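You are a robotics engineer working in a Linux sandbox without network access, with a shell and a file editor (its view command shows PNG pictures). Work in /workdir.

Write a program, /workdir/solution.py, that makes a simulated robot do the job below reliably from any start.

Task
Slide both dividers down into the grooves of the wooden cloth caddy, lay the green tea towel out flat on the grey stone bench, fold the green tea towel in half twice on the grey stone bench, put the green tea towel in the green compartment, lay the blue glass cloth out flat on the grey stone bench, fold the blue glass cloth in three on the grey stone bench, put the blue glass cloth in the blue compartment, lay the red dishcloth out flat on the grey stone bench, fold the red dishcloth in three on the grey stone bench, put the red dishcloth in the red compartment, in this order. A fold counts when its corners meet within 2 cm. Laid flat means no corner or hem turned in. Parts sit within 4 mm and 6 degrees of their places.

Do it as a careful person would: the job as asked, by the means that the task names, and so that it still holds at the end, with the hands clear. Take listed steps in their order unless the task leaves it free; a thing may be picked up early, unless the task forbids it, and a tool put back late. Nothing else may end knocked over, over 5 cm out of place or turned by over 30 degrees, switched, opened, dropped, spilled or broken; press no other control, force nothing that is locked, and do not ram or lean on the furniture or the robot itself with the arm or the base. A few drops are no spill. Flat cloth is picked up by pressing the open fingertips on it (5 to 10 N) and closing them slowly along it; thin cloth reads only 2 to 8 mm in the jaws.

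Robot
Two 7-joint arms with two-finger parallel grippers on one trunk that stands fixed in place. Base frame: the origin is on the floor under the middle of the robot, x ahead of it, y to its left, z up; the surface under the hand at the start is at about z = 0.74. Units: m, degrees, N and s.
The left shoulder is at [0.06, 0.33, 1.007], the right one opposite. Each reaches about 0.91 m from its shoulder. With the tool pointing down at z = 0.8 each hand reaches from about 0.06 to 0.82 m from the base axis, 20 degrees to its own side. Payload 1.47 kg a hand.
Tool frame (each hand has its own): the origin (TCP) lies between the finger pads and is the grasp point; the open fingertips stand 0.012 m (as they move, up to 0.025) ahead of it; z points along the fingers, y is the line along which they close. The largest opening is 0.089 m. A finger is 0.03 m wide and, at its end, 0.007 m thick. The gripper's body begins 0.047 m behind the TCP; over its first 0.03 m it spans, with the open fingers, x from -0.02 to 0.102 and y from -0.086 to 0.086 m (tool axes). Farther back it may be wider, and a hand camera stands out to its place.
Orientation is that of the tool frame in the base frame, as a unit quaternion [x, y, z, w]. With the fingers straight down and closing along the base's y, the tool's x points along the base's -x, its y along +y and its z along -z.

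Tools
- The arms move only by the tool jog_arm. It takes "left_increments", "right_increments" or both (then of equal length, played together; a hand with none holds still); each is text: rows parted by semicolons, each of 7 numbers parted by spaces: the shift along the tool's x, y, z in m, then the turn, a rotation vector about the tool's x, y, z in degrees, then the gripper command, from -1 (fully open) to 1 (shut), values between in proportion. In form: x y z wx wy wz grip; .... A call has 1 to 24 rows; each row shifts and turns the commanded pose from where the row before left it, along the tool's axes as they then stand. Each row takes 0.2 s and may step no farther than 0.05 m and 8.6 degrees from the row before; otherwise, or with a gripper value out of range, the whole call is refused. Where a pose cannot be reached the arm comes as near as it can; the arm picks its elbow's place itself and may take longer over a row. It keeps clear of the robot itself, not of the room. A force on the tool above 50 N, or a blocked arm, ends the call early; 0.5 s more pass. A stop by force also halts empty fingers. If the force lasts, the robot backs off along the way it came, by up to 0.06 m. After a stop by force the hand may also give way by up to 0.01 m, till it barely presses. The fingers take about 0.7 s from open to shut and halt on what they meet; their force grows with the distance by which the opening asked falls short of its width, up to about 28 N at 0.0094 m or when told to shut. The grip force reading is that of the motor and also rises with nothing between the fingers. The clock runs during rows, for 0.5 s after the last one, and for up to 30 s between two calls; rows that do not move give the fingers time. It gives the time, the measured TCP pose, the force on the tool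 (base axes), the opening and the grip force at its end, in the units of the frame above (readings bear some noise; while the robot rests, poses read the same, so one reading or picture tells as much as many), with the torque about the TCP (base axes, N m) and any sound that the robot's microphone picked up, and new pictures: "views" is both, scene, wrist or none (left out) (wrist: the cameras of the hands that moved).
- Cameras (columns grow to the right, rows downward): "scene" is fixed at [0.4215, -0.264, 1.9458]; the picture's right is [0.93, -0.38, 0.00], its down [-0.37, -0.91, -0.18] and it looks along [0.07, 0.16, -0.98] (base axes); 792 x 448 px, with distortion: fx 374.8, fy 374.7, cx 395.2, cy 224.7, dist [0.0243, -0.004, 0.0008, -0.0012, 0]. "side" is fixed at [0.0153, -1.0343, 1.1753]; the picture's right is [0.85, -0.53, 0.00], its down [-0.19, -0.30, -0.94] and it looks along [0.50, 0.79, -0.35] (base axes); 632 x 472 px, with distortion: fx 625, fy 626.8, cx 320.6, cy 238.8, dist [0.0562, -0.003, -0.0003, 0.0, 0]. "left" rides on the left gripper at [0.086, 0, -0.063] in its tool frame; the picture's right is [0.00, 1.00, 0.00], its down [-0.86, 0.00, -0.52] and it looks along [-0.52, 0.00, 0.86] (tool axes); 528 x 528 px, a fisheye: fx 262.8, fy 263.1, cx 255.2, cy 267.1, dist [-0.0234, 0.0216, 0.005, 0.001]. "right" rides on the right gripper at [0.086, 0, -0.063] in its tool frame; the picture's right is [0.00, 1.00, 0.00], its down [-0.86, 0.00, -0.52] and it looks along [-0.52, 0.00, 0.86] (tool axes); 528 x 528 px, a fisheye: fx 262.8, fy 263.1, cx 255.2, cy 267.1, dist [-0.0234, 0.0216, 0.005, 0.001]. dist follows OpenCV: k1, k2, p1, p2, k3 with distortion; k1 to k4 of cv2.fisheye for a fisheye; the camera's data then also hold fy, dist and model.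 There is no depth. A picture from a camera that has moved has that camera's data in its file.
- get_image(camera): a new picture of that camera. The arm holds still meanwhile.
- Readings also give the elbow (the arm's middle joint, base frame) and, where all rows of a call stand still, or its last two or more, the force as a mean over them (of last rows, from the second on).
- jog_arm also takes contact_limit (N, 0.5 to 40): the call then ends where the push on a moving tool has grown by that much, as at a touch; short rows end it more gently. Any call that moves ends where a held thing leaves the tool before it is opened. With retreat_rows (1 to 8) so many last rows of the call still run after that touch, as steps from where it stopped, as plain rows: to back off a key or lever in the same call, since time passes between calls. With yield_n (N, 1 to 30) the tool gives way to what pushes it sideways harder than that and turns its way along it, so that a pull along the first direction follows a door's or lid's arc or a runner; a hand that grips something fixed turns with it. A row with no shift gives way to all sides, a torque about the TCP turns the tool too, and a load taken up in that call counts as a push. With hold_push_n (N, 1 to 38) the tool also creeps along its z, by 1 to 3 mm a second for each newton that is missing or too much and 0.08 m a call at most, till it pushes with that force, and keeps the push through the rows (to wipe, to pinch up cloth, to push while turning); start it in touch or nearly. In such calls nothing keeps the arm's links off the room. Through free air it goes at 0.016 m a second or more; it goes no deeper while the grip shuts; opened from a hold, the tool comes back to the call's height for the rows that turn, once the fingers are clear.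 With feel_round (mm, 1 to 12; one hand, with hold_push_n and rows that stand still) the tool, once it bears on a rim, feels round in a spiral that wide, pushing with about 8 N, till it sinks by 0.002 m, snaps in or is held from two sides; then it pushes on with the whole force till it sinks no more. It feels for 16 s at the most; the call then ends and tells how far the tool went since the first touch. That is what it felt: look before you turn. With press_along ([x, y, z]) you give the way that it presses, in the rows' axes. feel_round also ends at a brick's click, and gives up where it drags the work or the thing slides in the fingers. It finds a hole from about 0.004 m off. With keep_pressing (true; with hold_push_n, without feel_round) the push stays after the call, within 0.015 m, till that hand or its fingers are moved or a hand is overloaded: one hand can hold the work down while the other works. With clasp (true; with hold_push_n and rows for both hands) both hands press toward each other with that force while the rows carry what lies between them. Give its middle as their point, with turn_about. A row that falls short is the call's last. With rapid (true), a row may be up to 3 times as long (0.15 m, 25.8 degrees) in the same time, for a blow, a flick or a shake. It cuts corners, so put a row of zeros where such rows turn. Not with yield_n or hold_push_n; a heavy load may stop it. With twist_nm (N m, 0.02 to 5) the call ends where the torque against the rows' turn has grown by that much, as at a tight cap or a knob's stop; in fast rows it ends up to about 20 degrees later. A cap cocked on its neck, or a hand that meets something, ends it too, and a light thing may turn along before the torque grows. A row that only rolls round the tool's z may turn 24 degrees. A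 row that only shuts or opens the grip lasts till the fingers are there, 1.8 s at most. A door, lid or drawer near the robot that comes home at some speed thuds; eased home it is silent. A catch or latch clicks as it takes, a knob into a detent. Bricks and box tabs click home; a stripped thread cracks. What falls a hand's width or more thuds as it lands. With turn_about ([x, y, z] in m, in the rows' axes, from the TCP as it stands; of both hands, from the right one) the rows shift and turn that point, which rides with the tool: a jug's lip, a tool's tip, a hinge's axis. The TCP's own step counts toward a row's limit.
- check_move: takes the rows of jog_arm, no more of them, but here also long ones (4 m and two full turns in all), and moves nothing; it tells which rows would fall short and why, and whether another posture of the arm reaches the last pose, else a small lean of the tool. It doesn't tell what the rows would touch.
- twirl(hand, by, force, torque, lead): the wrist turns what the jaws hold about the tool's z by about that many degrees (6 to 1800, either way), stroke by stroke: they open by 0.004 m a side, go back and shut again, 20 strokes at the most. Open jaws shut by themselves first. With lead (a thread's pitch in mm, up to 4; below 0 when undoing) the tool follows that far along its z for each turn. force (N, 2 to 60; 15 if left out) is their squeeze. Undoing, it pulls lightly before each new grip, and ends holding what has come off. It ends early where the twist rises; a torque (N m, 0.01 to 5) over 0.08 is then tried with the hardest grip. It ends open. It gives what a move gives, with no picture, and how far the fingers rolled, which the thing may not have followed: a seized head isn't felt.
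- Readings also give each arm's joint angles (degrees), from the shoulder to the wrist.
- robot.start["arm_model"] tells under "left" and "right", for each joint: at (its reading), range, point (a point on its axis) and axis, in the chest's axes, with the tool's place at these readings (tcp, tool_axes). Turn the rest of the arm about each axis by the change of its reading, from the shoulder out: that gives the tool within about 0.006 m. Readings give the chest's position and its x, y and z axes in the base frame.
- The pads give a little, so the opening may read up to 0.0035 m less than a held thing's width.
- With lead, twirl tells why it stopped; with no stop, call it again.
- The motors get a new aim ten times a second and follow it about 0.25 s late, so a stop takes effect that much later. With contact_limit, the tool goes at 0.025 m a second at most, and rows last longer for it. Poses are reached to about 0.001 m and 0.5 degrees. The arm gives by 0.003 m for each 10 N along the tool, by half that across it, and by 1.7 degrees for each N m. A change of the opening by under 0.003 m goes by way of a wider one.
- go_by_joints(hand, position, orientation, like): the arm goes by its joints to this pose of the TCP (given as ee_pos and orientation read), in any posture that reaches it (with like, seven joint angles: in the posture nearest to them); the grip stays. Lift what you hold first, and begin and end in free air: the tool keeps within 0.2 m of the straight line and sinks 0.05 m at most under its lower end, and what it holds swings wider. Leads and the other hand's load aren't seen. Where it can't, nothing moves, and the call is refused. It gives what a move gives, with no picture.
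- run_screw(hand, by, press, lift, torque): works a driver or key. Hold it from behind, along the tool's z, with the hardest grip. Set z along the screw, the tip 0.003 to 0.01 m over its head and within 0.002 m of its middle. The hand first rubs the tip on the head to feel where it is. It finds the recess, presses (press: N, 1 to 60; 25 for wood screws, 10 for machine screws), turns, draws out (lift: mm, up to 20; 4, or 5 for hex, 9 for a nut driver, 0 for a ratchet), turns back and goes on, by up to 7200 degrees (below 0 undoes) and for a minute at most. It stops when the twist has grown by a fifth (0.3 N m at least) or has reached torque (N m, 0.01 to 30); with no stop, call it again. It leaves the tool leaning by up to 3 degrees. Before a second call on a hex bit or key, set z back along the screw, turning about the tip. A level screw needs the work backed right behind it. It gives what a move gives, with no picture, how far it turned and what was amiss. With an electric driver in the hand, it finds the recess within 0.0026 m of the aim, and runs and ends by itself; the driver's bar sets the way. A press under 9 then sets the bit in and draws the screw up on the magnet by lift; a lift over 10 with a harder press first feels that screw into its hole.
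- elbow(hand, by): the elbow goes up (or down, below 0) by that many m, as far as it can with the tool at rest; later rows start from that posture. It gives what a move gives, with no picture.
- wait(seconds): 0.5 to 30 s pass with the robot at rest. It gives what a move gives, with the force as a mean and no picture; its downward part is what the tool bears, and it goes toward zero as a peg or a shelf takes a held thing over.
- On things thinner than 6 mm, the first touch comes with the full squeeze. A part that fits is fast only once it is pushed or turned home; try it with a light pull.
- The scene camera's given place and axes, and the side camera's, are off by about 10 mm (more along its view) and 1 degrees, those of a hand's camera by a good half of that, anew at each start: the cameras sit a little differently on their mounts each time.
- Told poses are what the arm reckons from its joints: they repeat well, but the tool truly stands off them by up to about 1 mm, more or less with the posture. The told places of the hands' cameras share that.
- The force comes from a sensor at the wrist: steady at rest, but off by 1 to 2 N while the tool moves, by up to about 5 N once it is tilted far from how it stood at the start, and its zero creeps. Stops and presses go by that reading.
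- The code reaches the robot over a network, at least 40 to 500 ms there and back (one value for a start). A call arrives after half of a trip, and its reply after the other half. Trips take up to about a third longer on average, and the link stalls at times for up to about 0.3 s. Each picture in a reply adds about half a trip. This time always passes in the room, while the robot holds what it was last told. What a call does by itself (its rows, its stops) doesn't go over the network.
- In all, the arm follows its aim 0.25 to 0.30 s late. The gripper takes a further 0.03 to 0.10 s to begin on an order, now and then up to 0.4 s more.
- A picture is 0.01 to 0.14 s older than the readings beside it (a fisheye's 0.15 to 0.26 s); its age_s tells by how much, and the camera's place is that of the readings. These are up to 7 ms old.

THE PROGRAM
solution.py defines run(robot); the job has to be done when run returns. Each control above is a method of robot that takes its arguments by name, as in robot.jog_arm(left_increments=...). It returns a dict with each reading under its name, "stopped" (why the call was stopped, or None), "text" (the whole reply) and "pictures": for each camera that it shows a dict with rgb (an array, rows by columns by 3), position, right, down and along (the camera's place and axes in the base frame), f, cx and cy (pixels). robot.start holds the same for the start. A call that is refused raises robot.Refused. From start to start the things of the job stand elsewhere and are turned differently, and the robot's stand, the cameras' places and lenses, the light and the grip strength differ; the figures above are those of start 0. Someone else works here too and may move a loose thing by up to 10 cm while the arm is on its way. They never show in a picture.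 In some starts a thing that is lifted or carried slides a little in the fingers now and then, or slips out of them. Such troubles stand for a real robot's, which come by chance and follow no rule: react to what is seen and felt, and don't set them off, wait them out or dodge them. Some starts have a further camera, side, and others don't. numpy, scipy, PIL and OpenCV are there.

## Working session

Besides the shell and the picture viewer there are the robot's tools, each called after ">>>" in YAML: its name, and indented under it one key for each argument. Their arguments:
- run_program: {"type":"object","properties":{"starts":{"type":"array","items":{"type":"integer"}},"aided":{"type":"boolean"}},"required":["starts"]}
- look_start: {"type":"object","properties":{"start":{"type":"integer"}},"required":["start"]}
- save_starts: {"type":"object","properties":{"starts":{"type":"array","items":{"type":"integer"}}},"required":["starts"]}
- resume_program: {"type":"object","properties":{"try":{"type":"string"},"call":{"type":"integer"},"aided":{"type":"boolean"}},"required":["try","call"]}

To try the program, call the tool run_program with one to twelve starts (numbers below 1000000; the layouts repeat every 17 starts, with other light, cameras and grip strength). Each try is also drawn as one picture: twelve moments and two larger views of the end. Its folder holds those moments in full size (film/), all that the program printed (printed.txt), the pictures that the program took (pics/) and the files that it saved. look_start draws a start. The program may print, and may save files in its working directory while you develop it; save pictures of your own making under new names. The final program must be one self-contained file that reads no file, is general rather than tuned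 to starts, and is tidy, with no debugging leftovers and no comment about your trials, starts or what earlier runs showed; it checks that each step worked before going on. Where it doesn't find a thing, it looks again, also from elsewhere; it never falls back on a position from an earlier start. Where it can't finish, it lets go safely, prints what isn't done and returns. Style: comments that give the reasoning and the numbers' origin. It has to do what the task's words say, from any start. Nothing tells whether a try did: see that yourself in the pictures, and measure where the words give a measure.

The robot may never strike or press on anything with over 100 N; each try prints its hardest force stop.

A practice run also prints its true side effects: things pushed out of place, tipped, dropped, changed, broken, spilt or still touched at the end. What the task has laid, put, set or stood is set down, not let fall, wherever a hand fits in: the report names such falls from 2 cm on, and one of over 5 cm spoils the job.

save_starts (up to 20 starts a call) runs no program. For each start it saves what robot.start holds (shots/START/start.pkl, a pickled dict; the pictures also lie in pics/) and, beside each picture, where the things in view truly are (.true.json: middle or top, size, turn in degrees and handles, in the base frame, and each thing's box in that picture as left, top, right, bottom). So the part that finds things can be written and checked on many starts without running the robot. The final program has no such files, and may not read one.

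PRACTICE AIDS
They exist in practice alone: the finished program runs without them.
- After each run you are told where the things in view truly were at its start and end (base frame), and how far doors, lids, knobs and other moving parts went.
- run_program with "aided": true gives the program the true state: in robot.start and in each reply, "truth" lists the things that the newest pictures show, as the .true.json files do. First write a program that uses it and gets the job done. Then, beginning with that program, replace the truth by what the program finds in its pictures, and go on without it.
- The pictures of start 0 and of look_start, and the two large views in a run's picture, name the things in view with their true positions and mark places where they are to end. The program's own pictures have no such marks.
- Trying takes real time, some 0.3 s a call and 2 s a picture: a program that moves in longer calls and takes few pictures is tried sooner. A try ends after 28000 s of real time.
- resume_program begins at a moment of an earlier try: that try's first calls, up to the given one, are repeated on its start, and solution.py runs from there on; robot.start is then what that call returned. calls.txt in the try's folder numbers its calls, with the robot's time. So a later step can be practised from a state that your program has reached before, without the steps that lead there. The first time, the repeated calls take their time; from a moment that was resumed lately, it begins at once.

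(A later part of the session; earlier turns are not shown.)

>>> run_program:
  starts: [73,74,75,76,77,78,79,80,81,82,83,84]
  aided: true

```text
start 73: the program ran to its end; ended at 73 s after 42 calls; force stops 0; side effects: linen divider0 is still touched; picture: runs/027_start73/film.png
truly, at the start (base frame, m): wooden cloth caddy middle [0.522, -0.198, 0.765], turned 106.0 degrees; caddy divider middle [0.533, -0.502, 0.766], turned -19.0 degrees; caddy divider middle [0.519, -0.544, 0.766], turned -19.0 degrees; green tea towel middle [0.721, 0.4, 0.76], its own corners [[0.648, 0.442, 0.741], [0.69, 0.303, 0.741], [0.733, 0.48, 0.76], [0.727, 0.558, 0.741]], 27% lying open; grey stone bench top [0.512, -0.35, 0.74], turned -90.0 degrees; green compartment top [0.408, -0.231, 0.745], turned 106.0 degrees; blue glass cloth middle [0.279, 0.34, 0.755], its own corners [[0.365, 0.368, 0.746], [0.378, 0.306, 0.757], [0.219, 0.259, 0.706], [0.281, 0.346, 0.792]], 31% lying open; blue compartment top [0.55, -0.19, 0.745], turned 106.0 degrees; red dishcloth middle [0.471, 0.318, 0.757], its own corners [[0.473, 0.344, 0.741], [0.531, 0.257, 0.756], [0.381, 0.288, 0.741], [0.437, 0.415, 0.741]], 32% lying open; red compartment top [0.664, -0.157, 0.745], turned 106.0 degrees
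truly, at the end (base frame, m): wooden cloth caddy middle [0.523, -0.201, 0.765], turned 106.0 degrees; caddy divider middle [0.492, -0.209, 0.767], turned -74.0 degrees; caddy divider middle [0.518, -0.545, 0.766], turned -19.0 degrees; green tea towel middle [0.721, 0.4, 0.76], its own corners [[0.648, 0.442, 0.741], [0.69, 0.303, 0.741], [0.733, 0.48, 0.76], [0.727, 0.558, 0.741]], 27% lying open; grey stone bench top [0.512, -0.35, 0.74], turned -90.0 degrees; green compartment top [0.408, -0.234, 0.745], turned 106.0 degrees; blue glass cloth middle [0.279, 0.34, 0.755], its own corners [[0.365, 0.368, 0.746], [0.378, 0.306, 0.757], [0.219, 0.259, 0.706], [0.281, 0.346, 0.792]], 31% lying open; blue compartment top [0.55, -0.193, 0.745], turned 106.0 degrees; red dishcloth middle [0.471, 0.318, 0.757], its own corners [[0.473, 0.344, 0.741], [0.531, 0.257, 0.756], [0.381, 0.288, 0.741], [0.437, 0.415, 0.741]], 32% lying open; red compartment top [0.664, -0.161, 0.745], turned 106.0 degrees; pink tray middle [0.525, -0.524, 0.749], turned -109.0 degrees
~~~~~~~~~~~~~~^^
  File "solution.py", line 947, in set_both
    DEV.log("TROUBLE", trouble); assert not self.holding()  #DEV
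                                        ^^^^^^^^^^^^^^^^^^
AssertionError

start 74: the program ran to its end; ended at 624 s after 286 calls; force stops 0; side effects: none; picture: runs/027_start74/film.png
truly, at the start (base frame, m): wooden cloth caddy middle [0.544, -0.365, 0.765], turned -95.0 degrees; caddy divider middle [0.508, -0.602, 0.766], turned -5.0 degrees; caddy divider middle [0.504, -0.646, 0.766], turned -5.0 degrees; green tea towel middle [0.768, 0.199, 0.765], its own corners [[0.683, 0.252, 0.741], [0.722, 0.14, 0.741], [0.815, 0.123, 0.823], [0.811, 0.316, 0.747]], 22% lying open; grey stone bench top [0.562, -0.45, 0.74], turned -90.0 degrees; green compartment top [0.662, -0.375, 0.745], turned -95.0 degrees; blue glass cloth middle [0.326, 0.271, 0.748], its own corners [[0.412, 0.311, 0.753], [0.428, 0.25, 0.761], [0.278, 0.172, 0.741], [0.223, 0.301, 0.682]], 37% lying open; blue compartment top [0.515, -0.363, 0.745], turned -95.0 degrees; red dishcloth middle [0.533, 0.182, 0.757], its own corners [[0.525, 0.192, 0.741], [0.592, 0.088, 0.744], [0.539, 0.206, 0.777], [0.531, 0.306, 0.741]], 35% lying open; red compartment top [0.396, -0.353, 0.745], turned -95.0 degrees
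truly, at the end (base frame, m): wooden cloth caddy middle [0.542, -0.362, 0.765], turned -95.0 degrees; caddy divider middle [0.574, -0.365, 0.767], turned -95.0 degrees; caddy divider middle [0.455, -0.355, 0.767], turned -95.0 degrees; green tea towel middle [0.423, -0.837, 0.76], its own corners [[0.507, -0.864, 0.766], [0.404, -0.821, 0.767], [0.365, -0.803, 0.741], [0.423, -0.879, 0.741]], 15% lying open; grey stone bench top [0.562, -0.45, 0.74], turned -90.0 degrees; green compartment top [0.661, -0.372, 0.745], turned -95.0 degrees; blue glass cloth middle [0.366, -0.976, 0.751], its own corners [[0.44, -0.997, 0.741], [0.437, -1.009, 0.757], [0.39, -0.984, 0.741], [0.381, -0.97, 0.741]], 30% lying open; blue compartment top [0.514, -0.36, 0.745], turned -95.0 degrees; red dishcloth middle [0.401, -0.377, 0.756], its own corners [[0.434, -0.279, 0.751], [0.411, -0.468, 0.746], [0.367, -0.375, 0.746], [0.375, -0.281, 0.746]], 26% lying open; red compartment top [0.395, -0.351, 0.745], turned -95.0 degrees; pink tray middle [0.506, -0.623, 0.749], turned -95.0 degrees

start 75: the program ran to its end; ended at 585 s after 247 calls; force stops 0; side effects: none; picture: runs/027_start75/film.png
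truly, at the start (base frame, m): wooden cloth caddy middle [0.525, -0.223, 0.765], turned 73.0 degrees; caddy divider middle [0.42, -0.539, 0.766], turned -5.0 degrees; caddy divider middle [0.416, -0.583, 0.766], turned -5.0 degrees; green tea towel middle [0.716, 0.271, 0.763], its own corners [[0.631, 0.304, 0.741], [0.667, 0.175, 0.745], [0.755, 0.291, 0.757], [0.718, 0.426, 0.742]], 26% lying open; grey stone bench top [0.512, -0.4, 0.74], turned -90.0 degrees; green compartment top [0.411, -0.189, 0.745], turned 73.0 degrees; blue glass cloth middle [0.299, 0.246, 0.764], its own corners [[0.349, 0.293, 0.741], [0.395, 0.249, 0.742], [0.252, 0.137, 0.746], [0.318, 0.241, 0.77]], 30% lying open; blue compartment top [0.552, -0.232, 0.745], turned 73.0 degrees; red dishcloth middle [0.479, 0.288, 0.757], its own corners [[0.489, 0.296, 0.741], [0.453, 0.258, 0.741], [0.463, 0.356, 0.755], [0.538, 0.328, 0.741]], 21% lying open; red compartment top [0.666, -0.267, 0.745], turned 73.0 degrees; pink tray middle [0.418, -0.561, 0.749], turned -95.0 degrees
truly, at the end (base frame, m): wooden cloth caddy middle [0.529, -0.225, 0.765], turned 73.0 degrees; caddy divider middle [0.498, -0.216, 0.767], turned 73.0 degrees; caddy divider middle [0.612, -0.251, 0.767], turned 73.0 degrees; green tea towel middle [0.645, 0.363, 0.747], its own corners [[0.57, 0.192, 0.741], [0.528, 0.211, 0.741], [0.732, 0.37, 0.757], [0.719, 0.412, 0.759]], 42% lying open; grey stone bench top [0.512, -0.4, 0.74], turned -90.0 degrees; green compartment top [0.415, -0.19, 0.745], turned 73.0 degrees; blue glass cloth middle [0.388, -0.782, 0.751], its own corners [[0.434, -0.835, 0.741], [0.447, -0.842, 0.742], [0.329, -0.785, 0.761], [0.428, -0.715, 0.744]], 28% lying open; blue compartment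 top [0.556, -0.234, 0.745], turned 73.0 degrees; red dishcloth middle [0.357, -1.025, 0.752], its own corners [[0.493, -1.032, 0.749], [0.293, -1.036, 0.741], [0.3, -0.99, 0.777], [0.312, -0.985, 0.741]], 29% lying open; red compartment top [0.669, -0.269, 0.745], turned 73.0 degrees; pink tray middle [0.418, -0.56, 0.749], turned -96.0 degrees

start 76: the program ran to its end; ended at 763 s after 327 calls; force stops 0; side effects: none; picture: runs/027_start76/film.png
truly, at the start (base frame, m): wooden cloth caddy middle [0.544, -0.26, 0.765], turned -95.0 degrees; caddy divider middle [0.535, -0.541, 0.766], turned 0.0 degrees; caddy divider middle [0.535, -0.585, 0.766], turned 0.0 degrees; green tea towel middle [0.726, 0.265, 0.762], its own corners [[0.664, 0.303, 0.741], [0.693, 0.19, 0.741], [0.723, 0.202, 0.774], [0.781, 0.394, 0.741]], 23% lying open; grey stone bench top [0.512, -0.4, 0.74], turned -90.0 degrees; green compartment top [0.663, -0.269, 0.745], turned -95.0 degrees; blue glass cloth middle [0.248, 0.3, 0.718], its own corners [[0.358, 0.332, 0.741], [0.313, 0.187, 0.741], [0.177, 0.248, 0.609], [0.205, 0.31, 0.693]], 44% lying open; blue compartment top [0.516, -0.258, 0.745], turned -95.0 degrees; red dishcloth middle [0.5, 0.317, 0.758], its own corners [[0.555, 0.347, 0.741], [0.544, 0.228, 0.764], [0.45, 0.257, 0.741], [0.449, 0.41, 0.742]], 33% lying open; red compartment top [0.397, -0.248, 0.745], turned -95.0 degrees; pink tray middle [0.535, -0.563, 0.749], turned -90.0 degrees
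truly, at the end (base frame, m): wooden cloth caddy middle [0.544, -0.258, 0.765], turned -95.0 degrees; caddy divider middle [0.575, -0.26, 0.767], turned 85.0 degrees; caddy divider middle [0.457, -0.25, 0.767], turned 85.0 degrees; green tea towel middle [0.386, -0.813, 0.757], its own corners [[0.398, -0.78, 0.741], [0.346, -0.793, 0.741], [0.297, -0.787, 0.77], [0.423, -0.873, 0.741]], 18% lying open; grey stone bench top [0.512, -0.4, 0.74], turned -90.0 degrees; green compartment top [0.662, -0.267, 0.745], turned -95.0 degrees; blue glass cloth middle [0.525, -0.285, 0.755], its own corners [[0.512, -0.174, 0.747], [0.56, -0.197, 0.766], [0.562, -0.344, 0.746], [0.48, -0.326, 0.746]], 26% lying open; blue compartment top [0.515, -0.255, 0.745], turned -95.0 degrees; red dishcloth middle [0.386, -1.035, 0.756], its own corners [[0.35, -0.968, 0.741], [0.346, -1.023, 0.748], [0.329, -0.975, 0.741], [0.451, -1.01, 0.741]], 24% lying open; red compartment top [0.397, -0.246, 0.745], turned -95.0 degrees; pink tray middle [0.535, -0.562, 0.749], turned -90.0 degrees

start 77: the program ran to its end; ended at 626 s after 270 calls; force stops 0; side effects: none; picture: runs/027_start77/film.png
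truly, at the start (base frame, m): wooden cloth caddy middle [0.573, -0.252, 0.765], turned 100.0 degrees; caddy divider middle [0.514, -0.501, 0.766], turned 1.0 degrees; caddy divider middle [0.514, -0.545, 0.766], turned 1.0 degrees; green tea towel middle [0.69, 0.319, 0.76], its own corners [[0.761, 0.329, 0.741], [0.648, 0.342, 0.741], [0.67, 0.244, 0.755], [0.745, 0.229, 0.743]], 17% lying open; grey stone bench top [0.562, -0.35, 0.74], turned -90.0 degrees; green compartment top [0.455, -0.272, 0.745], turned 100.0 degrees; blue glass cloth middle [0.343, 0.323, 0.756], its own corners [[0.402, 0.389, 0.744], [0.439, 0.344, 0.759], [0.309, 0.227, 0.741], [0.333, 0.343, 0.781]], 32% lying open; blue compartment top [0.601, -0.247, 0.745], turned 100.0 degrees; red dishcloth middle [0.529, 0.338, 0.757], its own corners [[0.539, 0.346, 0.741], [0.503, 0.308, 0.741], [0.513, 0.406, 0.755], [0.588, 0.378, 0.741]], 21% lying open; red compartment top [0.718, -0.227, 0.745], turned 100.0 degrees
truly, at the end (base frame, m): wooden cloth caddy middle [0.575, -0.251, 0.765], turned 100.0 degrees; caddy divider middle [0.544, -0.257, 0.767], turned -80.0 degrees; caddy divider middle [0.662, -0.236, 0.767], turned -80.0 degrees; green tea towel middle [0.588, 0.188, 0.743], its own corners [[0.683, -0.026, 0.741], [0.434, 0.043, 0.741], [0.513, 0.404, 0.746], [0.696, 0.352, 0.746]], 85% lying open; grey stone bench top [0.562, -0.35, 0.74], turned -90.0 degrees; green compartment top [0.458, -0.272, 0.745], turned 100.0 degrees; blue glass cloth middle [0.376, -0.786, 0.754], its own corners [[0.393, -0.805, 0.741], [0.426, -0.811, 0.759], [0.441, -0.813, 0.747], [0.356, -0.757, 0.741]], 24% lying open; blue compartment top [0.603, -0.246, 0.745], turned 100.0 degrees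; red dishcloth middle [0.41, -1.022, 0.756], its own corners [[0.422, -1.016, 0.741], [0.404, -0.951, 0.753], [0.465, -1.08, 0.743], [0.396, -1.012, 0.741]], 22% lying open; red compartment top [0.72, -0.224, 0.745], turned 100.0 degrees; pink tray middle [0.514, -0.523, 0.749], turned -89.0 degrees

start 78: the program ran to its end; ended at 75 s after 42 calls; force stops 0; side effects: linen divider0 is still touched; picture: runs/027_start78/film.png
truly, at the start (base frame, m): wooden cloth caddy middle [0.528, -0.267, 0.765], turned -91.0 degrees; caddy divider middle [0.478, -0.5, 0.766], turned 8.0 degrees; caddy divider middle [0.484, -0.543, 0.766], turned 8.0 degrees; green tea towel middle [0.708, 0.344, 0.765], its own corners [[0.629, 0.327, 0.753], [0.699, 0.239, 0.741], [0.798, 0.291, 0.764], [0.687, 0.476, 0.741]], 25% lying open; grey stone bench top [0.512, -0.35, 0.74], turned -90.0 degrees; green compartment top [0.647, -0.268, 0.745], turned -91.0 degrees; blue glass cloth middle [0.308, 0.288, 0.759], its own corners [[0.363, 0.333, 0.741], [0.393, 0.284, 0.762], [0.251, 0.199, 0.741], [0.341, 0.277, 0.762]], 26% lying open; blue compartment top [0.5, -0.266, 0.745], turned -91.0 degrees; red dishcloth middle [0.476, 0.328, 0.757], its own corners [[0.466, 0.343, 0.741], [0.529, 0.261, 0.753], [0.413, 0.277, 0.741], [0.43, 0.446, 0.742]], 33% lying open; red compartment top [0.381, -0.265, 0.745], turned -91.0 degrees
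truly, at the end (base frame, m): wooden cloth caddy middle [0.528, -0.266, 0.765], turned -90.0 degrees; caddy divider middle [0.558, -0.277, 0.791], turned 90.0 degrees; caddy divider middle [0.485, -0.545, 0.766], turned 8.0 degrees; green tea towel middle [0.708, 0.344, 0.765], its own corners [[0.629, 0.327, 0.753], [0.699, 0.239, 0.741], [0.798, 0.291, 0.764], [0.687, 0.476, 0.741]], 25% lying open; grey stone bench top [0.512, -0.35, 0.74], turned -90.0 degrees; green compartment top [0.647, -0.267, 0.745], turned -90.0 degrees; blue glass cloth middle [0.308, 0.288, 0.759], its own corners [[0.363, 0.333, 0.741], [0.393, 0.284, 0.762], [0.251, 0.199, 0.741], [0.341, 0.277, 0.762]], 26% lying open; blue compartment top [0.5, -0.266, 0.745], turned -90.0 degrees; red dishcloth middle [0.476, 0.328, 0.757], its own corners [[0.466, 0.343, 0.741], [0.529, 0.261, 0.753], [0.413, 0.277, 0.741], [0.43, 0.446, 0.742]], 33% lying open; red compartment top [0.381, -0.265, 0.745], turned -90.0 degrees; pink tray middle [0.482, -0.523, 0.749], turned -82.0 degrees
~~~~~~~~~~~~~~^^
  File "solution.py", line 947, in set_both
    DEV.log("TROUBLE", trouble); assert not self.holding()  #DEV
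                                        ^^^^^^^^^^^^^^^^^^
AssertionError

start 79: the program ran to its end; ended at 71 s after 42 calls; force stops 0; side effects: linen divider0 is still touched; picture: runs/027_start79/film.png
truly, at the start (base frame, m): wooden cloth caddy middle [0.618, -0.291, 0.765], turned -90.0 degrees; caddy divider middle [0.547, -0.499, 0.766], turned -1.0 degrees; caddy divider middle [0.547, -0.543, 0.766], turned -1.0 degrees; green tea towel middle [0.804, 0.331, 0.766], its own corners [[0.748, 0.381, 0.751], [0.775, 0.25, 0.741], [0.856, 0.322, 0.79], [0.812, 0.484, 0.742]], 23% lying open; grey stone bench top [0.612, -0.35, 0.74], turned -90.0 degrees; green compartment top [0.737, -0.292, 0.745], turned -90.0 degrees; blue glass cloth middle [0.391, 0.319, 0.758], its own corners [[0.465, 0.354, 0.741], [0.493, 0.304, 0.754], [0.314, 0.243, 0.734], [0.399, 0.318, 0.783]], 28% lying open; blue compartment top [0.59, -0.291, 0.745], turned -90.0 degrees; red dishcloth middle [0.579, 0.338, 0.757], its own corners [[0.589, 0.346, 0.741], [0.553, 0.308, 0.741], [0.563, 0.406, 0.755], [0.638, 0.378, 0.741]], 21% lying open; red compartment top [0.471, -0.291, 0.745], turned -90.0 degrees; pink tray middle [0.547, -0.521, 0.749], turned -91.0 degrees
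truly, at the end (base frame, m): wooden cloth caddy middle [0.617, -0.293, 0.765], turned -90.0 degrees; caddy divider middle [0.648, -0.293, 0.79], turned -90.0 degrees; caddy divider middle [0.547, -0.543, 0.766], turned -1.0 degrees; green tea towel middle [0.804, 0.331, 0.766], its own corners [[0.748, 0.381, 0.751], [0.775, 0.25, 0.741], [0.856, 0.322, 0.79], [0.812, 0.484, 0.742]], 23% lying open; grey stone bench top [0.612, -0.35, 0.74], turned -90.0 degrees; green compartment top [0.736, -0.292, 0.745], turned -90.0 degrees; blue glass cloth middle [0.391, 0.319, 0.758], its own corners [[0.465, 0.354, 0.741], [0.493, 0.304, 0.754], [0.314, 0.243, 0.734], [0.399, 0.318, 0.783]], 28% lying open; blue compartment top [0.589, -0.293, 0.745], turned -90.0 degrees; red dishcloth middle [0.579, 0.338, 0.757], its own corners [[0.589, 0.346, 0.741], [0.553, 0.308, 0.741], [0.563, 0.406, 0.755], [0.638, 0.378, 0.741]], 21% lying open; red compartment top [0.47, -0.294, 0.745], turned -90.0 degrees; pink tray middle [0.547, -0.521, 0.749], turned -91.0 degrees
~~~~~~~~~~~~~~^^
  File "solution.py", line 947, in set_both
    DEV.log("TROUBLE", trouble); assert not self.holding()  #DEV
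                                        ^^^^^^^^^^^^^^^^^^
AssertionError

start 80: the program ran to its end; ended at 668 s after 286 calls; force stops 0; side effects: none; picture: runs/027_start80/film.png
truly, at the start (base frame, m): wooden cloth caddy middle [0.474, -0.321, 0.765], turned -97.0 degrees; caddy divider middle [0.457, -0.551, 0.766], turned 3.0 degrees; caddy divider middle [0.46, -0.595, 0.766], turned 3.0 degrees; green tea towel middle [0.721, 0.303, 0.762], its own corners [[0.644, 0.341, 0.741], [0.691, 0.212, 0.741], [0.763, 0.341, 0.804], [0.754, 0.438, 0.742]], 24% lying open; grey stone bench top [0.512, -0.4, 0.74], turned -90.0 degrees; green compartment top [0.592, -0.336, 0.745], turned -97.0 degrees; blue glass cloth middle [0.295, 0.266, 0.755], its own corners [[0.373, 0.281, 0.741], [0.387, 0.24, 0.749], [0.223, 0.206, 0.697], [0.328, 0.233, 0.757]], 28% lying open; blue compartment top [0.446, -0.317, 0.745], turned -97.0 degrees; red dishcloth middle [0.476, 0.263, 0.761], its own corners [[0.506, 0.3, 0.741], [0.521, 0.171, 0.757], [0.5, 0.252, 0.796], [0.45, 0.361, 0.741]], 27% lying open; red compartment top [0.328, -0.302, 0.745], turned -97.0 degrees
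truly, at the end (base frame, m): wooden cloth caddy middle [0.47, -0.32, 0.765], turned -97.0 degrees; caddy divider middle [0.502, -0.323, 0.767], turned 83.0 degrees; caddy divider middle [0.384, -0.308, 0.767], turned 83.0 degrees; green tea towel middle [0.397, -0.819, 0.754], its own corners [[0.357, -0.734, 0.741], [0.361, -0.747, 0.744], [0.309, -0.79, 0.743], [0.416, -0.871, 0.741]], 23% lying open; grey stone bench top [0.512, -0.4, 0.74], turned -90.0 degrees; green compartment top [0.589, -0.334, 0.745], turned -97.0 degrees; blue glass cloth middle [0.64, 0.02, 0.748], its own corners [[0.721, -0.044, 0.741], [0.707, 0.053, 0.741], [0.505, 0.026, 0.741], [0.695, -0.093, 0.754]], 51% lying open; blue compartment top [0.442, -0.316, 0.745], turned -97.0 degrees; red dishcloth middle [0.401, -0.972, 0.753], its own corners [[0.425, -1.046, 0.741], [0.366, -0.974, 0.75], [0.377, -1.019, 0.741], [0.416, -0.922, 0.743]], 25% lying open; red compartment top [0.324, -0.303, 0.745], turned -97.0 degrees; pink tray middle [0.458, -0.574, 0.749], turned -87.0 degrees

start 81: the program ran to its end; ended at 72 s after 42 calls; force stops 0; side effects: linen divider0 is still touched; picture: runs/027_start81/film.png
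truly, at the start (base frame, m): wooden cloth caddy middle [0.588, -0.175, 0.765], turned -94.0 degrees; caddy divider middle [0.512, -0.485, 0.766], turned -4.0 degrees; caddy divider middle [0.509, -0.529, 0.766], turned -4.0 degrees; green tea towel middle [0.828, 0.322, 0.764], its own corners [[0.732, 0.35, 0.751], [0.791, 0.249, 0.741], [0.854, 0.267, 0.748], [0.86, 0.455, 0.741]], 22% lying open; grey stone bench top [0.612, -0.35, 0.74], turned -90.0 degrees; green compartment top [0.707, -0.184, 0.745], turned -94.0 degrees; blue glass cloth middle [0.405, 0.293, 0.759], its own corners [[0.485, 0.313, 0.741], [0.485, 0.259, 0.761], [0.315, 0.223, 0.741], [0.444, 0.26, 0.767]], 27% lying open; blue compartment top [0.56, -0.173, 0.745], turned -94.0 degrees; red dishcloth middle [0.575, 0.32, 0.754], its own corners [[0.592, 0.349, 0.741], [0.635, 0.254, 0.741], [0.452, 0.327, 0.749], [0.577, 0.446, 0.741]], 41% lying open; red compartment top [0.441, -0.164, 0.745], turned -94.0 degrees; pink tray middle [0.511, -0.507, 0.749], turned -94.0 degrees
truly, at the end (base frame, m): wooden cloth caddy middle [0.587, -0.172, 0.765], turned -94.0 degrees; caddy divider middle [0.618, -0.174, 0.768], turned 86.0 degrees; caddy divider middle [0.509, -0.528, 0.766], turned -4.0 degrees; green tea towel middle [0.828, 0.322, 0.764], its own corners [[0.732, 0.35, 0.751], [0.791, 0.249, 0.741], [0.854, 0.267, 0.748], [0.86, 0.455, 0.741]], 22% lying open; grey stone bench top [0.612, -0.35, 0.74], turned -90.0 degrees; green compartment top [0.705, -0.181, 0.745], turned -94.0 degrees; blue glass cloth middle [0.405, 0.293, 0.759], its own corners [[0.485, 0.313, 0.741], [0.485, 0.259, 0.761], [0.315, 0.223, 0.741], [0.444, 0.26, 0.767]], 27% lying open; blue compartment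 top [0.558, -0.17, 0.745], turned -94.0 degrees; red dishcloth middle [0.575, 0.32, 0.754], its own corners [[0.592, 0.349, 0.741], [0.635, 0.254, 0.741], [0.452, 0.327, 0.749], [0.577, 0.446, 0.741]], 41% lying open; red compartment top [0.44, -0.161, 0.745], turned -94.0 degrees; pink tray middle [0.511, -0.506, 0.749], turned -94.0 degrees
~~~~~~~~~~~~~~^^
  File "solution.py", line 947, in set_both
    DEV.log("TROUBLE", trouble); assert not self.holding()  #DEV
                                        ^^^^^^^^^^^^^^^^^^
AssertionError

start 82: the program ran to its end; ended at 633 s after 274 calls; force stops 0; side effects: none; picture: runs/027_start82/film.png
truly, at the start (base frame, m): wooden cloth caddy middle [0.495, -0.319, 0.765], turned -84.0 degrees; caddy divider middle [0.437, -0.546, 0.766], turned -1.0 degrees; caddy divider middle [0.436, -0.59, 0.766], turned -1.0 degrees; green tea towel middle [0.721, 0.304, 0.77], its own corners [[0.635, 0.351, 0.741], [0.68, 0.237, 0.741], [0.752, 0.226, 0.795], [0.793, 0.411, 0.746]], 21% lying open; grey stone bench top [0.512, -0.4, 0.74], turned -90.0 degrees; green compartment top [0.613, -0.307, 0.745], turned -84.0 degrees; blue glass cloth middle [0.27, 0.293, 0.748], its own corners [[0.359, 0.316, 0.744], [0.328, 0.227, 0.741], [0.224, 0.225, 0.711], [0.186, 0.308, 0.714]], 34% lying open; blue compartment top [0.467, -0.322, 0.745], turned -84.0 degrees; red dishcloth middle [0.478, 0.296, 0.756], its own corners [[0.493, 0.309, 0.741], [0.517, 0.197, 0.763], [0.432, 0.228, 0.741], [0.449, 0.422, 0.741]], 35% lying open; red compartment top [0.348, -0.334, 0.745], turned -84.0 degrees
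truly, at the end (base frame, m): wooden cloth caddy middle [0.494, -0.318, 0.765], turned -84.0 degrees; caddy divider middle [0.525, -0.315, 0.767], turned -84.0 degrees; caddy divider middle [0.407, -0.325, 0.767], turned -84.0 degrees; green tea towel middle [0.354, -0.839, 0.756], its own corners [[0.428, -0.763, 0.741], [0.339, -0.754, 0.741], [0.306, -0.844, 0.741], [0.416, -0.866, 0.741]], 22% lying open; grey stone bench top [0.512, -0.4, 0.74], turned -90.0 degrees; green compartment top [0.612, -0.306, 0.745], turned -84.0 degrees; blue glass cloth middle [0.426, -0.996, 0.754], its own corners [[0.371, -1.021, 0.741], [0.334, -0.96, 0.743], [0.395, -0.987, 0.741], [0.442, -1.003, 0.741]], 29% lying open; blue compartment top [0.465, -0.321, 0.745], turned -84.0 degrees; red dishcloth middle [0.359, 0.13, 0.752], its own corners [[0.394, 0.071, 0.741], [0.358, 0.157, 0.741], [0.405, 0.185, 0.741], [0.407, 0.052, 0.756]], 26% lying open; red compartment top [0.347, -0.333, 0.745], turned -84.0 degrees; pink tray middle [0.437, -0.565, 0.749], turned -91.0 degrees

start 83: the program ran to its end; ended at 557 s after 246 calls; force stops 0; side effects: none; picture: runs/027_start83/film.png
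truly, at the start (base frame, m): wooden cloth caddy middle [0.64, -0.311, 0.765], turned -82.0 degrees; caddy divider middle [0.51, -0.553, 0.766], turned 0.0 degrees; caddy divider middle [0.51, -0.597, 0.766], turned 0.0 degrees; green tea towel middle [0.818, 0.333, 0.761], its own corners [[0.72, 0.327, 0.741], [0.796, 0.243, 0.744], [0.845, 0.403, 0.788], [0.794, 0.469, 0.741]], 25% lying open; grey stone bench top [0.612, -0.4, 0.74], turned -90.0 degrees; green compartment top [0.758, -0.294, 0.745], turned -82.0 degrees; blue glass cloth middle [0.383, 0.23, 0.759], its own corners [[0.444, 0.271, 0.741], [0.47, 0.24, 0.753], [0.314, 0.137, 0.742], [0.428, 0.216, 0.769]], 25% lying open; blue compartment top [0.612, -0.316, 0.745], turned -82.0 degrees; red dishcloth middle [0.572, 0.242, 0.754], its own corners [[0.575, 0.26, 0.741], [0.637, 0.157, 0.751], [0.512, 0.173, 0.741], [0.542, 0.369, 0.741]], 40% lying open; red compartment top [0.494, -0.333, 0.745], turned -82.0 degrees; pink tray middle [0.51, -0.575, 0.749], turned -90.0 degrees
truly, at the end (base frame, m): wooden cloth caddy middle [0.634, -0.315, 0.765], turned -80.0 degrees; caddy divider middle [0.665, -0.311, 0.767], turned -80.0 degrees; caddy divider middle [0.548, -0.33, 0.767], turned -80.0 degrees; green tea towel middle [0.518, 0.082, 0.749], its own corners [[0.385, 0.229, 0.744], [0.642, 0.199, 0.741], [0.658, 0.035, 0.742], [0.548, -0.002, 0.744]], 51% lying open; grey stone bench top [0.612, -0.4, 0.74], turned -90.0 degrees; green compartment top [0.751, -0.295, 0.745], turned -80.0 degrees; blue glass cloth middle [0.442, -0.766, 0.76], its own corners [[0.486, -0.817, 0.741], [0.471, -0.832, 0.747], [0.446, -0.777, 0.741], [0.463, -0.797, 0.775]], 22% lying open; blue compartment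 top [0.606, -0.32, 0.745], turned -80.0 degrees; red dishcloth middle [0.522, -1.032, 0.758], its own corners [[0.531, -1.043, 0.741], [0.54, -0.999, 0.745], [0.433, -0.996, 0.741], [0.512, -0.953, 0.741]], 24% lying open; red compartment top [0.489, -0.34, 0.745], turned -80.0 degrees; pink tray middle [0.51, -0.577, 0.749], turned -89.0 degrees

start 84: the program ran to its end; ended at 598 s after 278 calls; force stops 0; side effects: none; picture: runs/027_start84/film.png
truly, at the start (base frame, m): wooden cloth caddy middle [0.418, -0.272, 0.765], turned -179.0 degrees; caddy divider middle [0.445, -0.553, 0.766], turned -3.0 degrees; caddy divider middle [0.442, -0.597, 0.766], turned -3.0 degrees; green tea towel middle [0.714, 0.254, 0.761], its own corners [[0.643, 0.314, 0.742], [0.655, 0.179, 0.743], [0.769, 0.198, 0.756], [0.764, 0.388, 0.743]], 24% lying open; grey stone bench top [0.512, -0.4, 0.74], turned -90.0 degrees; green compartment top [0.42, -0.391, 0.745], turned -179.0 degrees; blue glass cloth middle [0.275, 0.226, 0.758], its own corners [[0.343, 0.28, 0.744], [0.374, 0.246, 0.759], [0.221, 0.141, 0.741], [0.297, 0.235, 0.789]], 29% lying open; blue compartment top [0.418, -0.244, 0.745], turned -179.0 degrees; red dishcloth middle [0.499, 0.241, 0.757], its own corners [[0.475, 0.244, 0.741], [0.522, 0.2, 0.741], [0.405, 0.172, 0.741], [0.457, 0.371, 0.741]], 38% lying open; red compartment top [0.416, -0.125, 0.745], turned -179.0 degrees
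truly, at the end (base frame, m): wooden cloth caddy middle [0.421, -0.275, 0.765], turned -177.0 degrees; caddy divider middle [0.424, -0.307, 0.767], turned 3.0 degrees; caddy divider middle [0.418, -0.188, 0.767], turned 3.0 degrees; green tea towel middle [0.347, -0.833, 0.759], its own corners [[0.393, -0.779, 0.741], [0.307, -0.794, 0.763], [0.299, -0.787, 0.741], [0.405, -0.788, 0.741]], 15% lying open; grey stone bench top [0.512, -0.4, 0.74], turned -90.0 degrees; green compartment top [0.427, -0.394, 0.745], turned -177.0 degrees; blue glass cloth middle [0.405, -0.246, 0.751], its own corners [[0.521, -0.293, 0.746], [0.336, -0.294, 0.746], [0.358, -0.208, 0.746], [0.51, -0.205, 0.747]], 33% lying open; blue compartment top [0.42, -0.247, 0.745], turned -177.0 degrees; red dishcloth middle [0.419, -1.012, 0.76], its own corners [[0.442, -1.045, 0.741], [0.401, -1.0, 0.743], [0.368, -0.996, 0.741], [0.49, -0.994, 0.741]], 21% lying open; red compartment top [0.414, -0.128, 0.745], turned -177.0 degrees; pink tray middle [0.443, -0.576, 0.749], turned -92.0 degrees
```

```bash
cd /workdir/dev; for s in 73 78 79 81; do echo "=== $s"; grep -E "^#(3[6-9]|4[0-2]) |depth|TROUBLE" -A1 ../runs/027_start$s/log.txt | grep -v "^--" | cut -c1-230 | tail -16; done
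```

```text
=== 73
#39 jog_arm {'right_increments': 10, 'hold_push_n': 2} real 5/107 sim 65.4
      r [0.4919, -0.2089, 0.8205] F [0.5, -0.1, -0.4] T [0.06, 0.0, 0.05] gap 0.0047 26.9 elb [ 0.16 -0.31  1.29] [  5   9  10 132  -2  38  91]
depth 0.0035 0.0085 off [-0.0001  0.0006] yaw err 0.19 tilt torque -0.06
#40 jog_arm {'right_increments': 10, 'hold_push_n': 2} real 5/112 sim 68.0
      r [0.4933, -0.2081, 0.8174] F [0.9, 0.3, -0.6] T [0.05, -0.05, 0.11] gap 0.0047 26.4 elb [ 0.16 -0.31  1.29] [  6  10  10 132  -3  38  92]
depth 0.0045 0.0116 off [ 0.0003 -0.001 ] yaw err 0.03 tilt torque -0.03
#41 jog_arm {'right_increments': 10, 'hold_push_n': 2} real 4/116 sim 70.5
      r [0.4918, -0.2088, 0.8126] F [1.3, 0.2, -0.7] T [0.1, -0.07, 0.04] gap 0.0047 26.4 elb [ 0.16 -0.31  1.29] [  6  11  10 132  -3  37  92]
depth 0.0045 0.0164 off [-0.      0.0006] yaw err 0.03 tilt torque -0.08
#42 jog_arm {'right_increments': 1, 'contact_limit': 6} real 5/121 sim 72.5 STOP stopped in row 1 (right hand): the force on the tool changed by as much as was asked; the commanded pose now lies on the row's line, as far along as 
      r [0.4926, -0.209, 0.7873] F [-0.5, -0.4, 0.4] T [0.0, -0.07, 0.02] gap 0.0047 26.0 elb [ 0.18 -0.31  1.28] [  6  14  10 133  -4  34  92]
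depth end 0.04169999999999996
TROUBLE the divider does not enter its grooves
Traceback (most recent call last):
=== 78
#39 jog_arm {'right_increments': 10, 'hold_push_n': 2} real 10/110 sim 68.2
      r [0.5598, -0.2675, 0.8336] F [-0.5, -1.7, 2.5] T [-0.03, -0.05, -0.01] gap 0.0051 19.9 elb [ 0.2  -0.34  1.27] [-11  18  19 119  -8  44 -77]
depth 0.0035 -0.0046 off [0.0001 0.0006] yaw err 0.03 tilt torque -0.03
#40 jog_arm {'right_increments': 10, 'hold_push_n': 2} real 6/117 sim 70.8
      r [0.5593, -0.2666, 0.8335] F [-0.2, -0.9, 2.6] T [-0.01, -0.05, 0.01] gap 0.0051 19.5 elb [ 0.2  -0.34  1.27] [-11  18  19 119  -8  44 -77]
depth 0.0045 -0.0045 off [-0.0008  0.0001] yaw err 0.19 tilt torque -0.01
#41 jog_arm {'right_increments': 10, 'hold_push_n': 2} real 6/123 sim 73.4
      r [0.5588, -0.2691, 0.8335] F [-0.8, -2.0, 2.9] T [-0.08, 0.0, -0.04] gap 0.0051 19.9 elb [ 0.19 -0.34  1.27] [-11  17  19 120  -8  44 -77]
depth 0.0045 -0.0045 off [ 0.0017 -0.0004] yaw err -0.3 tilt torque -0.08
#42 jog_arm {'right_increments': 2, 'contact_limit': 6} real 3/125 sim 74.5 STOP stopped in row 1 (right hand): the force on the tool changed by as much as was asked; the commanded pose now lies on the row's line, as far along as 
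      r [0.5592, -0.2677, 0.8333] F [-0.4, -0.6, 0.9] T [-0.01, -0.05, -0.03] gap 0.0051 19.6 elb [ 0.2  -0.34  1.27] [-11  17  19 120  -8  44 -77]
depth end -0.0043000000000000815
TROUBLE the divider does not enter its grooves
Traceback (most recent call last):
=== 79
#39 jog_arm {'right_increments': 10, 'hold_push_n': 2} real 6/108 sim 64.5
      r [0.6482, -0.2929, 0.8232] F [-0.9, 1.1, 2.3] T [-0.3, 0.04, -0.24] gap 0.0051 20.8 elb [ 0.26 -0.3   1.23] [10 32 -8 98  6 50 90]
depth 0.0035 0.0058 off [0.0009 0.0007] yaw err 0.19 tilt torque -0.3
#40 jog_arm {'right_increments': 10, 'hold_push_n': 2} real 6/114 sim 67.1
      r [0.6467, -0.2921, 0.8216] F [-0.7, 0.7, 1.7] T [-0.32, 0.04, -0.16] gap 0.0051 20.6 elb [ 0.26 -0.3   1.23] [11 32 -8 98  5 50 90]
depth 0.0045 0.0074 off [ 0.0001 -0.0008] yaw err 0.11 tilt torque -0.32
#41 jog_arm {'right_increments': 10, 'hold_push_n': 2} real 6/119 sim 69.7
      r [0.6475, -0.2922, 0.8207] F [-1.1, 0.8, 2.1] T [-0.34, 0.01, -0.16] gap 0.0051 20.0 elb [ 0.26 -0.3   1.23] [11 32 -8 98  6 50 90]
depth 0.0045 0.0083 off [0.0002 0.    ] yaw err 0.11 tilt torque -0.34
#42 jog_arm {'right_increments': 1, 'contact_limit': 6} real 4/123 sim 71.3 STOP stopped in row 1 (right hand): the force on the tool changed by as much as was asked; the commanded pose now lies on the row's line, as far along as 
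      r [0.648, -0.2919, 0.8053] F [1.2, 1.0, 0.1] T [-0.37, -0.03, -0.13] gap 0.0051 20.6 elb [ 0.26 -0.3   1.22] [11 34 -8 98  6 48 90]
depth end 0.023699999999999943
TROUBLE the divider does not enter its grooves
Traceback (most recent call last):
=== 81
#39 jog_arm {'right_increments': 10, 'hold_push_n': 2} real 6/108 sim 65.4
      r [0.6175, -0.176, 0.8112] F [0.3, -0.2, -0.8] T [0.01, -0.02, 0.07] gap 0.0051 26.7 elb [ 0.26 -0.32  1.23] [ -2  33  21 101 -15  49 -61]
depth 0.0035 0.0178 off [ 0.     -0.0006] yaw err -0.1 tilt torque 0.01
#40 jog_arm {'right_increments': 10, 'hold_push_n': 2} real 7/115 sim 67.9
      r [0.6179, -0.1765, 0.8032] F [-0.4, -0.3, -0.6] T [0.02, 0.01, 0.05] gap 0.0047 26.4 elb [ 0.26 -0.32  1.22] [ -2  34  20 101 -15  48 -60]
depth 0.0045 0.0258 off [ 0.0005 -0.0002] yaw err -0.1 tilt torque 0.02
#41 jog_arm {'right_increments': 10, 'hold_push_n': 2} real 6/121 sim 70.5
      r [0.618, -0.1759, 0.7969] F [-1.3, 0.0, -0.4] T [-0.02, -0.01, -0.02] gap 0.0047 26.1 elb [ 0.27 -0.32  1.22] [ -2  34  20 101 -16  48 -60]
depth 0.0045 0.0321 off [-0.0001 -0.0001] yaw err 0.15 tilt torque -0.02
#42 jog_arm {'right_increments': 1, 'contact_limit': 6} real 3/124 sim 71.8 STOP stopped in row 1 (right hand): the force on the tool changed by as much as was asked; the commanded pose now lies on the row's line, as far along as 
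      r [0.6182, -0.1751, 0.7877] F [-1.1, -0.2, -0.1] T [0.06, 0.01, -0.03] gap 0.0047 25.9 elb [ 0.27 -0.32  1.22] [ -2  36  20 101 -16  46 -60]
depth end 0.0413
TROUBLE the divider does not enter its grooves
Traceback (most recent call last):
```

```bash
cd /workdir/dev; for s in 73 74 75 76 77 78 79 80 81 82 83 84; do echo "=== $s"; grep -E "^depth" ../runs/027_start$s/log.txt | awk '{ if ($2=="end") printf "END %.1f\n",$3*1000; else printf "%.1f(%s) ",$3*1000,$NF}'; done; echo; for s in 61 62 63 64 65 66; do echo "=== $s"; grep -E "^depth" ../runs/026_start$s/log.txt | awk '{ if ($2=="end") printf "END %.1f\n",$3*1000; else printf "%.1f(%s) ",$3*1000,$NF}'; done
```

```text
=== 73
-0.9(0.39) -1.5(-0.1) 2.5(-0.04) 8.5(-0.06) 11.6(-0.03) 16.4(-0.08) END 41.7
=== 74
2.0(-0.04) 10.0(-0.04) 17.9(0.01) 24.7(-0.05) 30.9(-0.01) END 45.3
1.6(-0.02) 6.4(-0.03) 13.1(0.03) 20.9(-0.01) 26.6(0.01) 32.5(0.01) END 46.0
=== 75
1.0(0.03) 6.4(0.04) 10.9(0.02) 15.9(0.04) 21.4(0.01) 25.0(0.02) END 44.7
1.8(0.02) 8.3(0.03) 13.3(0.04) 18.5(-0.02) 24.0(0.02) 28.5(0.02) END 45.5
=== 76
0.2(-0.03) 6.1(-0.05) 12.5(-0.04) 19.1(-0.15) 23.9(-0.13) 28.2(-0.06) END 45.0
1.4(0.13) 5.8(-0.41) 10.4(-0.13) 16.3(-0.17) 20.7(-0.1) 25.4(-0.1) END 45.2
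=== 77
1.6(0.01) 6.2(0.04) 12.4(-0.02) 16.4(-0.01) 20.3(0.07) 24.6(0.03) END 44.7
1.9(0.06) 5.8(-0.0) 9.3(0.04) 13.6(-0.01) 18.0(0.03) 22.7(0.02) END 44.8
=== 78
-5.2(0.04) -4.8(0.0) -4.7(0.03) -4.6(-0.03) -4.5(-0.01) -4.5(-0.08) END -4.3
=== 79
1.3(-0.24) 3.3(-0.17) 4.9(-0.32) 5.8(-0.3) 7.4(-0.32) 8.3(-0.34) END 23.7
=== 80
1.3(0.03) 5.8(0.04) 12.1(0.02) 17.3(0.06) 22.1(-0.03) 25.7(-0.01) END 45.7
1.3(0.0) 3.1(0.25) 5.4(-0.18) 7.8(0.05) 10.6(-0.03) 13.6(-0.0) END 45.3
=== 81
-0.3(-0.07) 4.6(0.06) 10.9(-0.03) 17.8(0.01) 25.8(0.02) 32.1(-0.02) END 41.3
=== 82
1.6(-0.02) 7.3(-0.02) 12.3(-0.05) 17.4(-0.07) 21.5(0.0) 26.7(0.0) END 45.5
0.6(-0.06) 5.8(-0.05) 11.2(-0.07) 16.1(-0.07) 19.0(-0.06) 22.3(-0.04) END 44.8
=== 83
0.9(-0.01) 2.5(-0.03) 2.4(0.19) 4.8(-0.32) 8.6(0.01) 13.0(-0.07) END 44.4
0.6(0.05) 3.4(-0.16) 5.6(0.32) 4.7(0.31) 7.8(0.01) 13.1(-0.0) END 45.6
=== 84
0.7(0.3) 4.0(0.02) 4.7(-0.27) 4.6(-0.23) 6.9(-0.04) 12.4(0.05) END 45.2
1.5(-0.04) 2.4(-0.29) 6.4(-0.09) 12.5(-0.02) 17.9(-0.08) 23.3(-0.08) END 44.5

=== 61
1.2(-0.04) 8.0(-0.05) 15.4(0.03) 21.8(-0.01) 27.6(-0.01) END 45.7
1.5(-0.03) 3.8(0.25) 5.7(-0.37) 9.1(-0.06) 14.7(-0.1) 20.1(-0.02) END 45.4
=== 62
0.8(-0.07) 0.2(-0.27) 3.1(-0.17) 4.5(-0.3) 8.7(-0.05) 13.9(-0.07) END 45.0
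0.5(-0.02) 2.2(-0.29) 1.2(-0.11) 3.2(-0.35) 6.5(-0.01) 11.3(-0.0) END 43.2
=== 63
1.2(-0.04) 8.7(-0.02) 15.0(-0.02) 20.6(-0.05) 25.8(-0.05) 31.7(-0.04) END 45.7
1.6(0.02) 4.8(-0.27) 8.5(0.02) 15.8(-0.04) 21.3(-0.02) 26.6(-0.01) END 44.7
=== 64
1.5(0.16) 1.2(0.22) 4.5(-0.22) 9.3(0.0) 16.2(-0.02) 21.8(-0.02) END 45.6
1.1(0.22) 0.8(0.32) 4.0(-0.06) 8.4(0.02) 15.0(0.03) 20.2(0.02) END 45.3
=== 65
1.3(-0.27) 3.5(-0.14) 8.7(-0.04) 15.7(-0.01) 22.0(0.01) 28.4(0.02) END 45.0
1.7(-0.18) 2.7(-0.29) 4.6(-0.02) 12.0(0.01) 19.0(0.0) 25.5(-0.11) END 46.2
=== 66
2.2(-0.01) 6.2(0.0) 12.1(-0.04) 19.2(-0.02) 24.9(0.01) 29.6(-0.01) END 44.6
0.9(0.01) 4.4(-0.28) 9.1(0.01) 16.7(-0.05) 22.6(-0.01) 26.5(0.02) END 45.2
```

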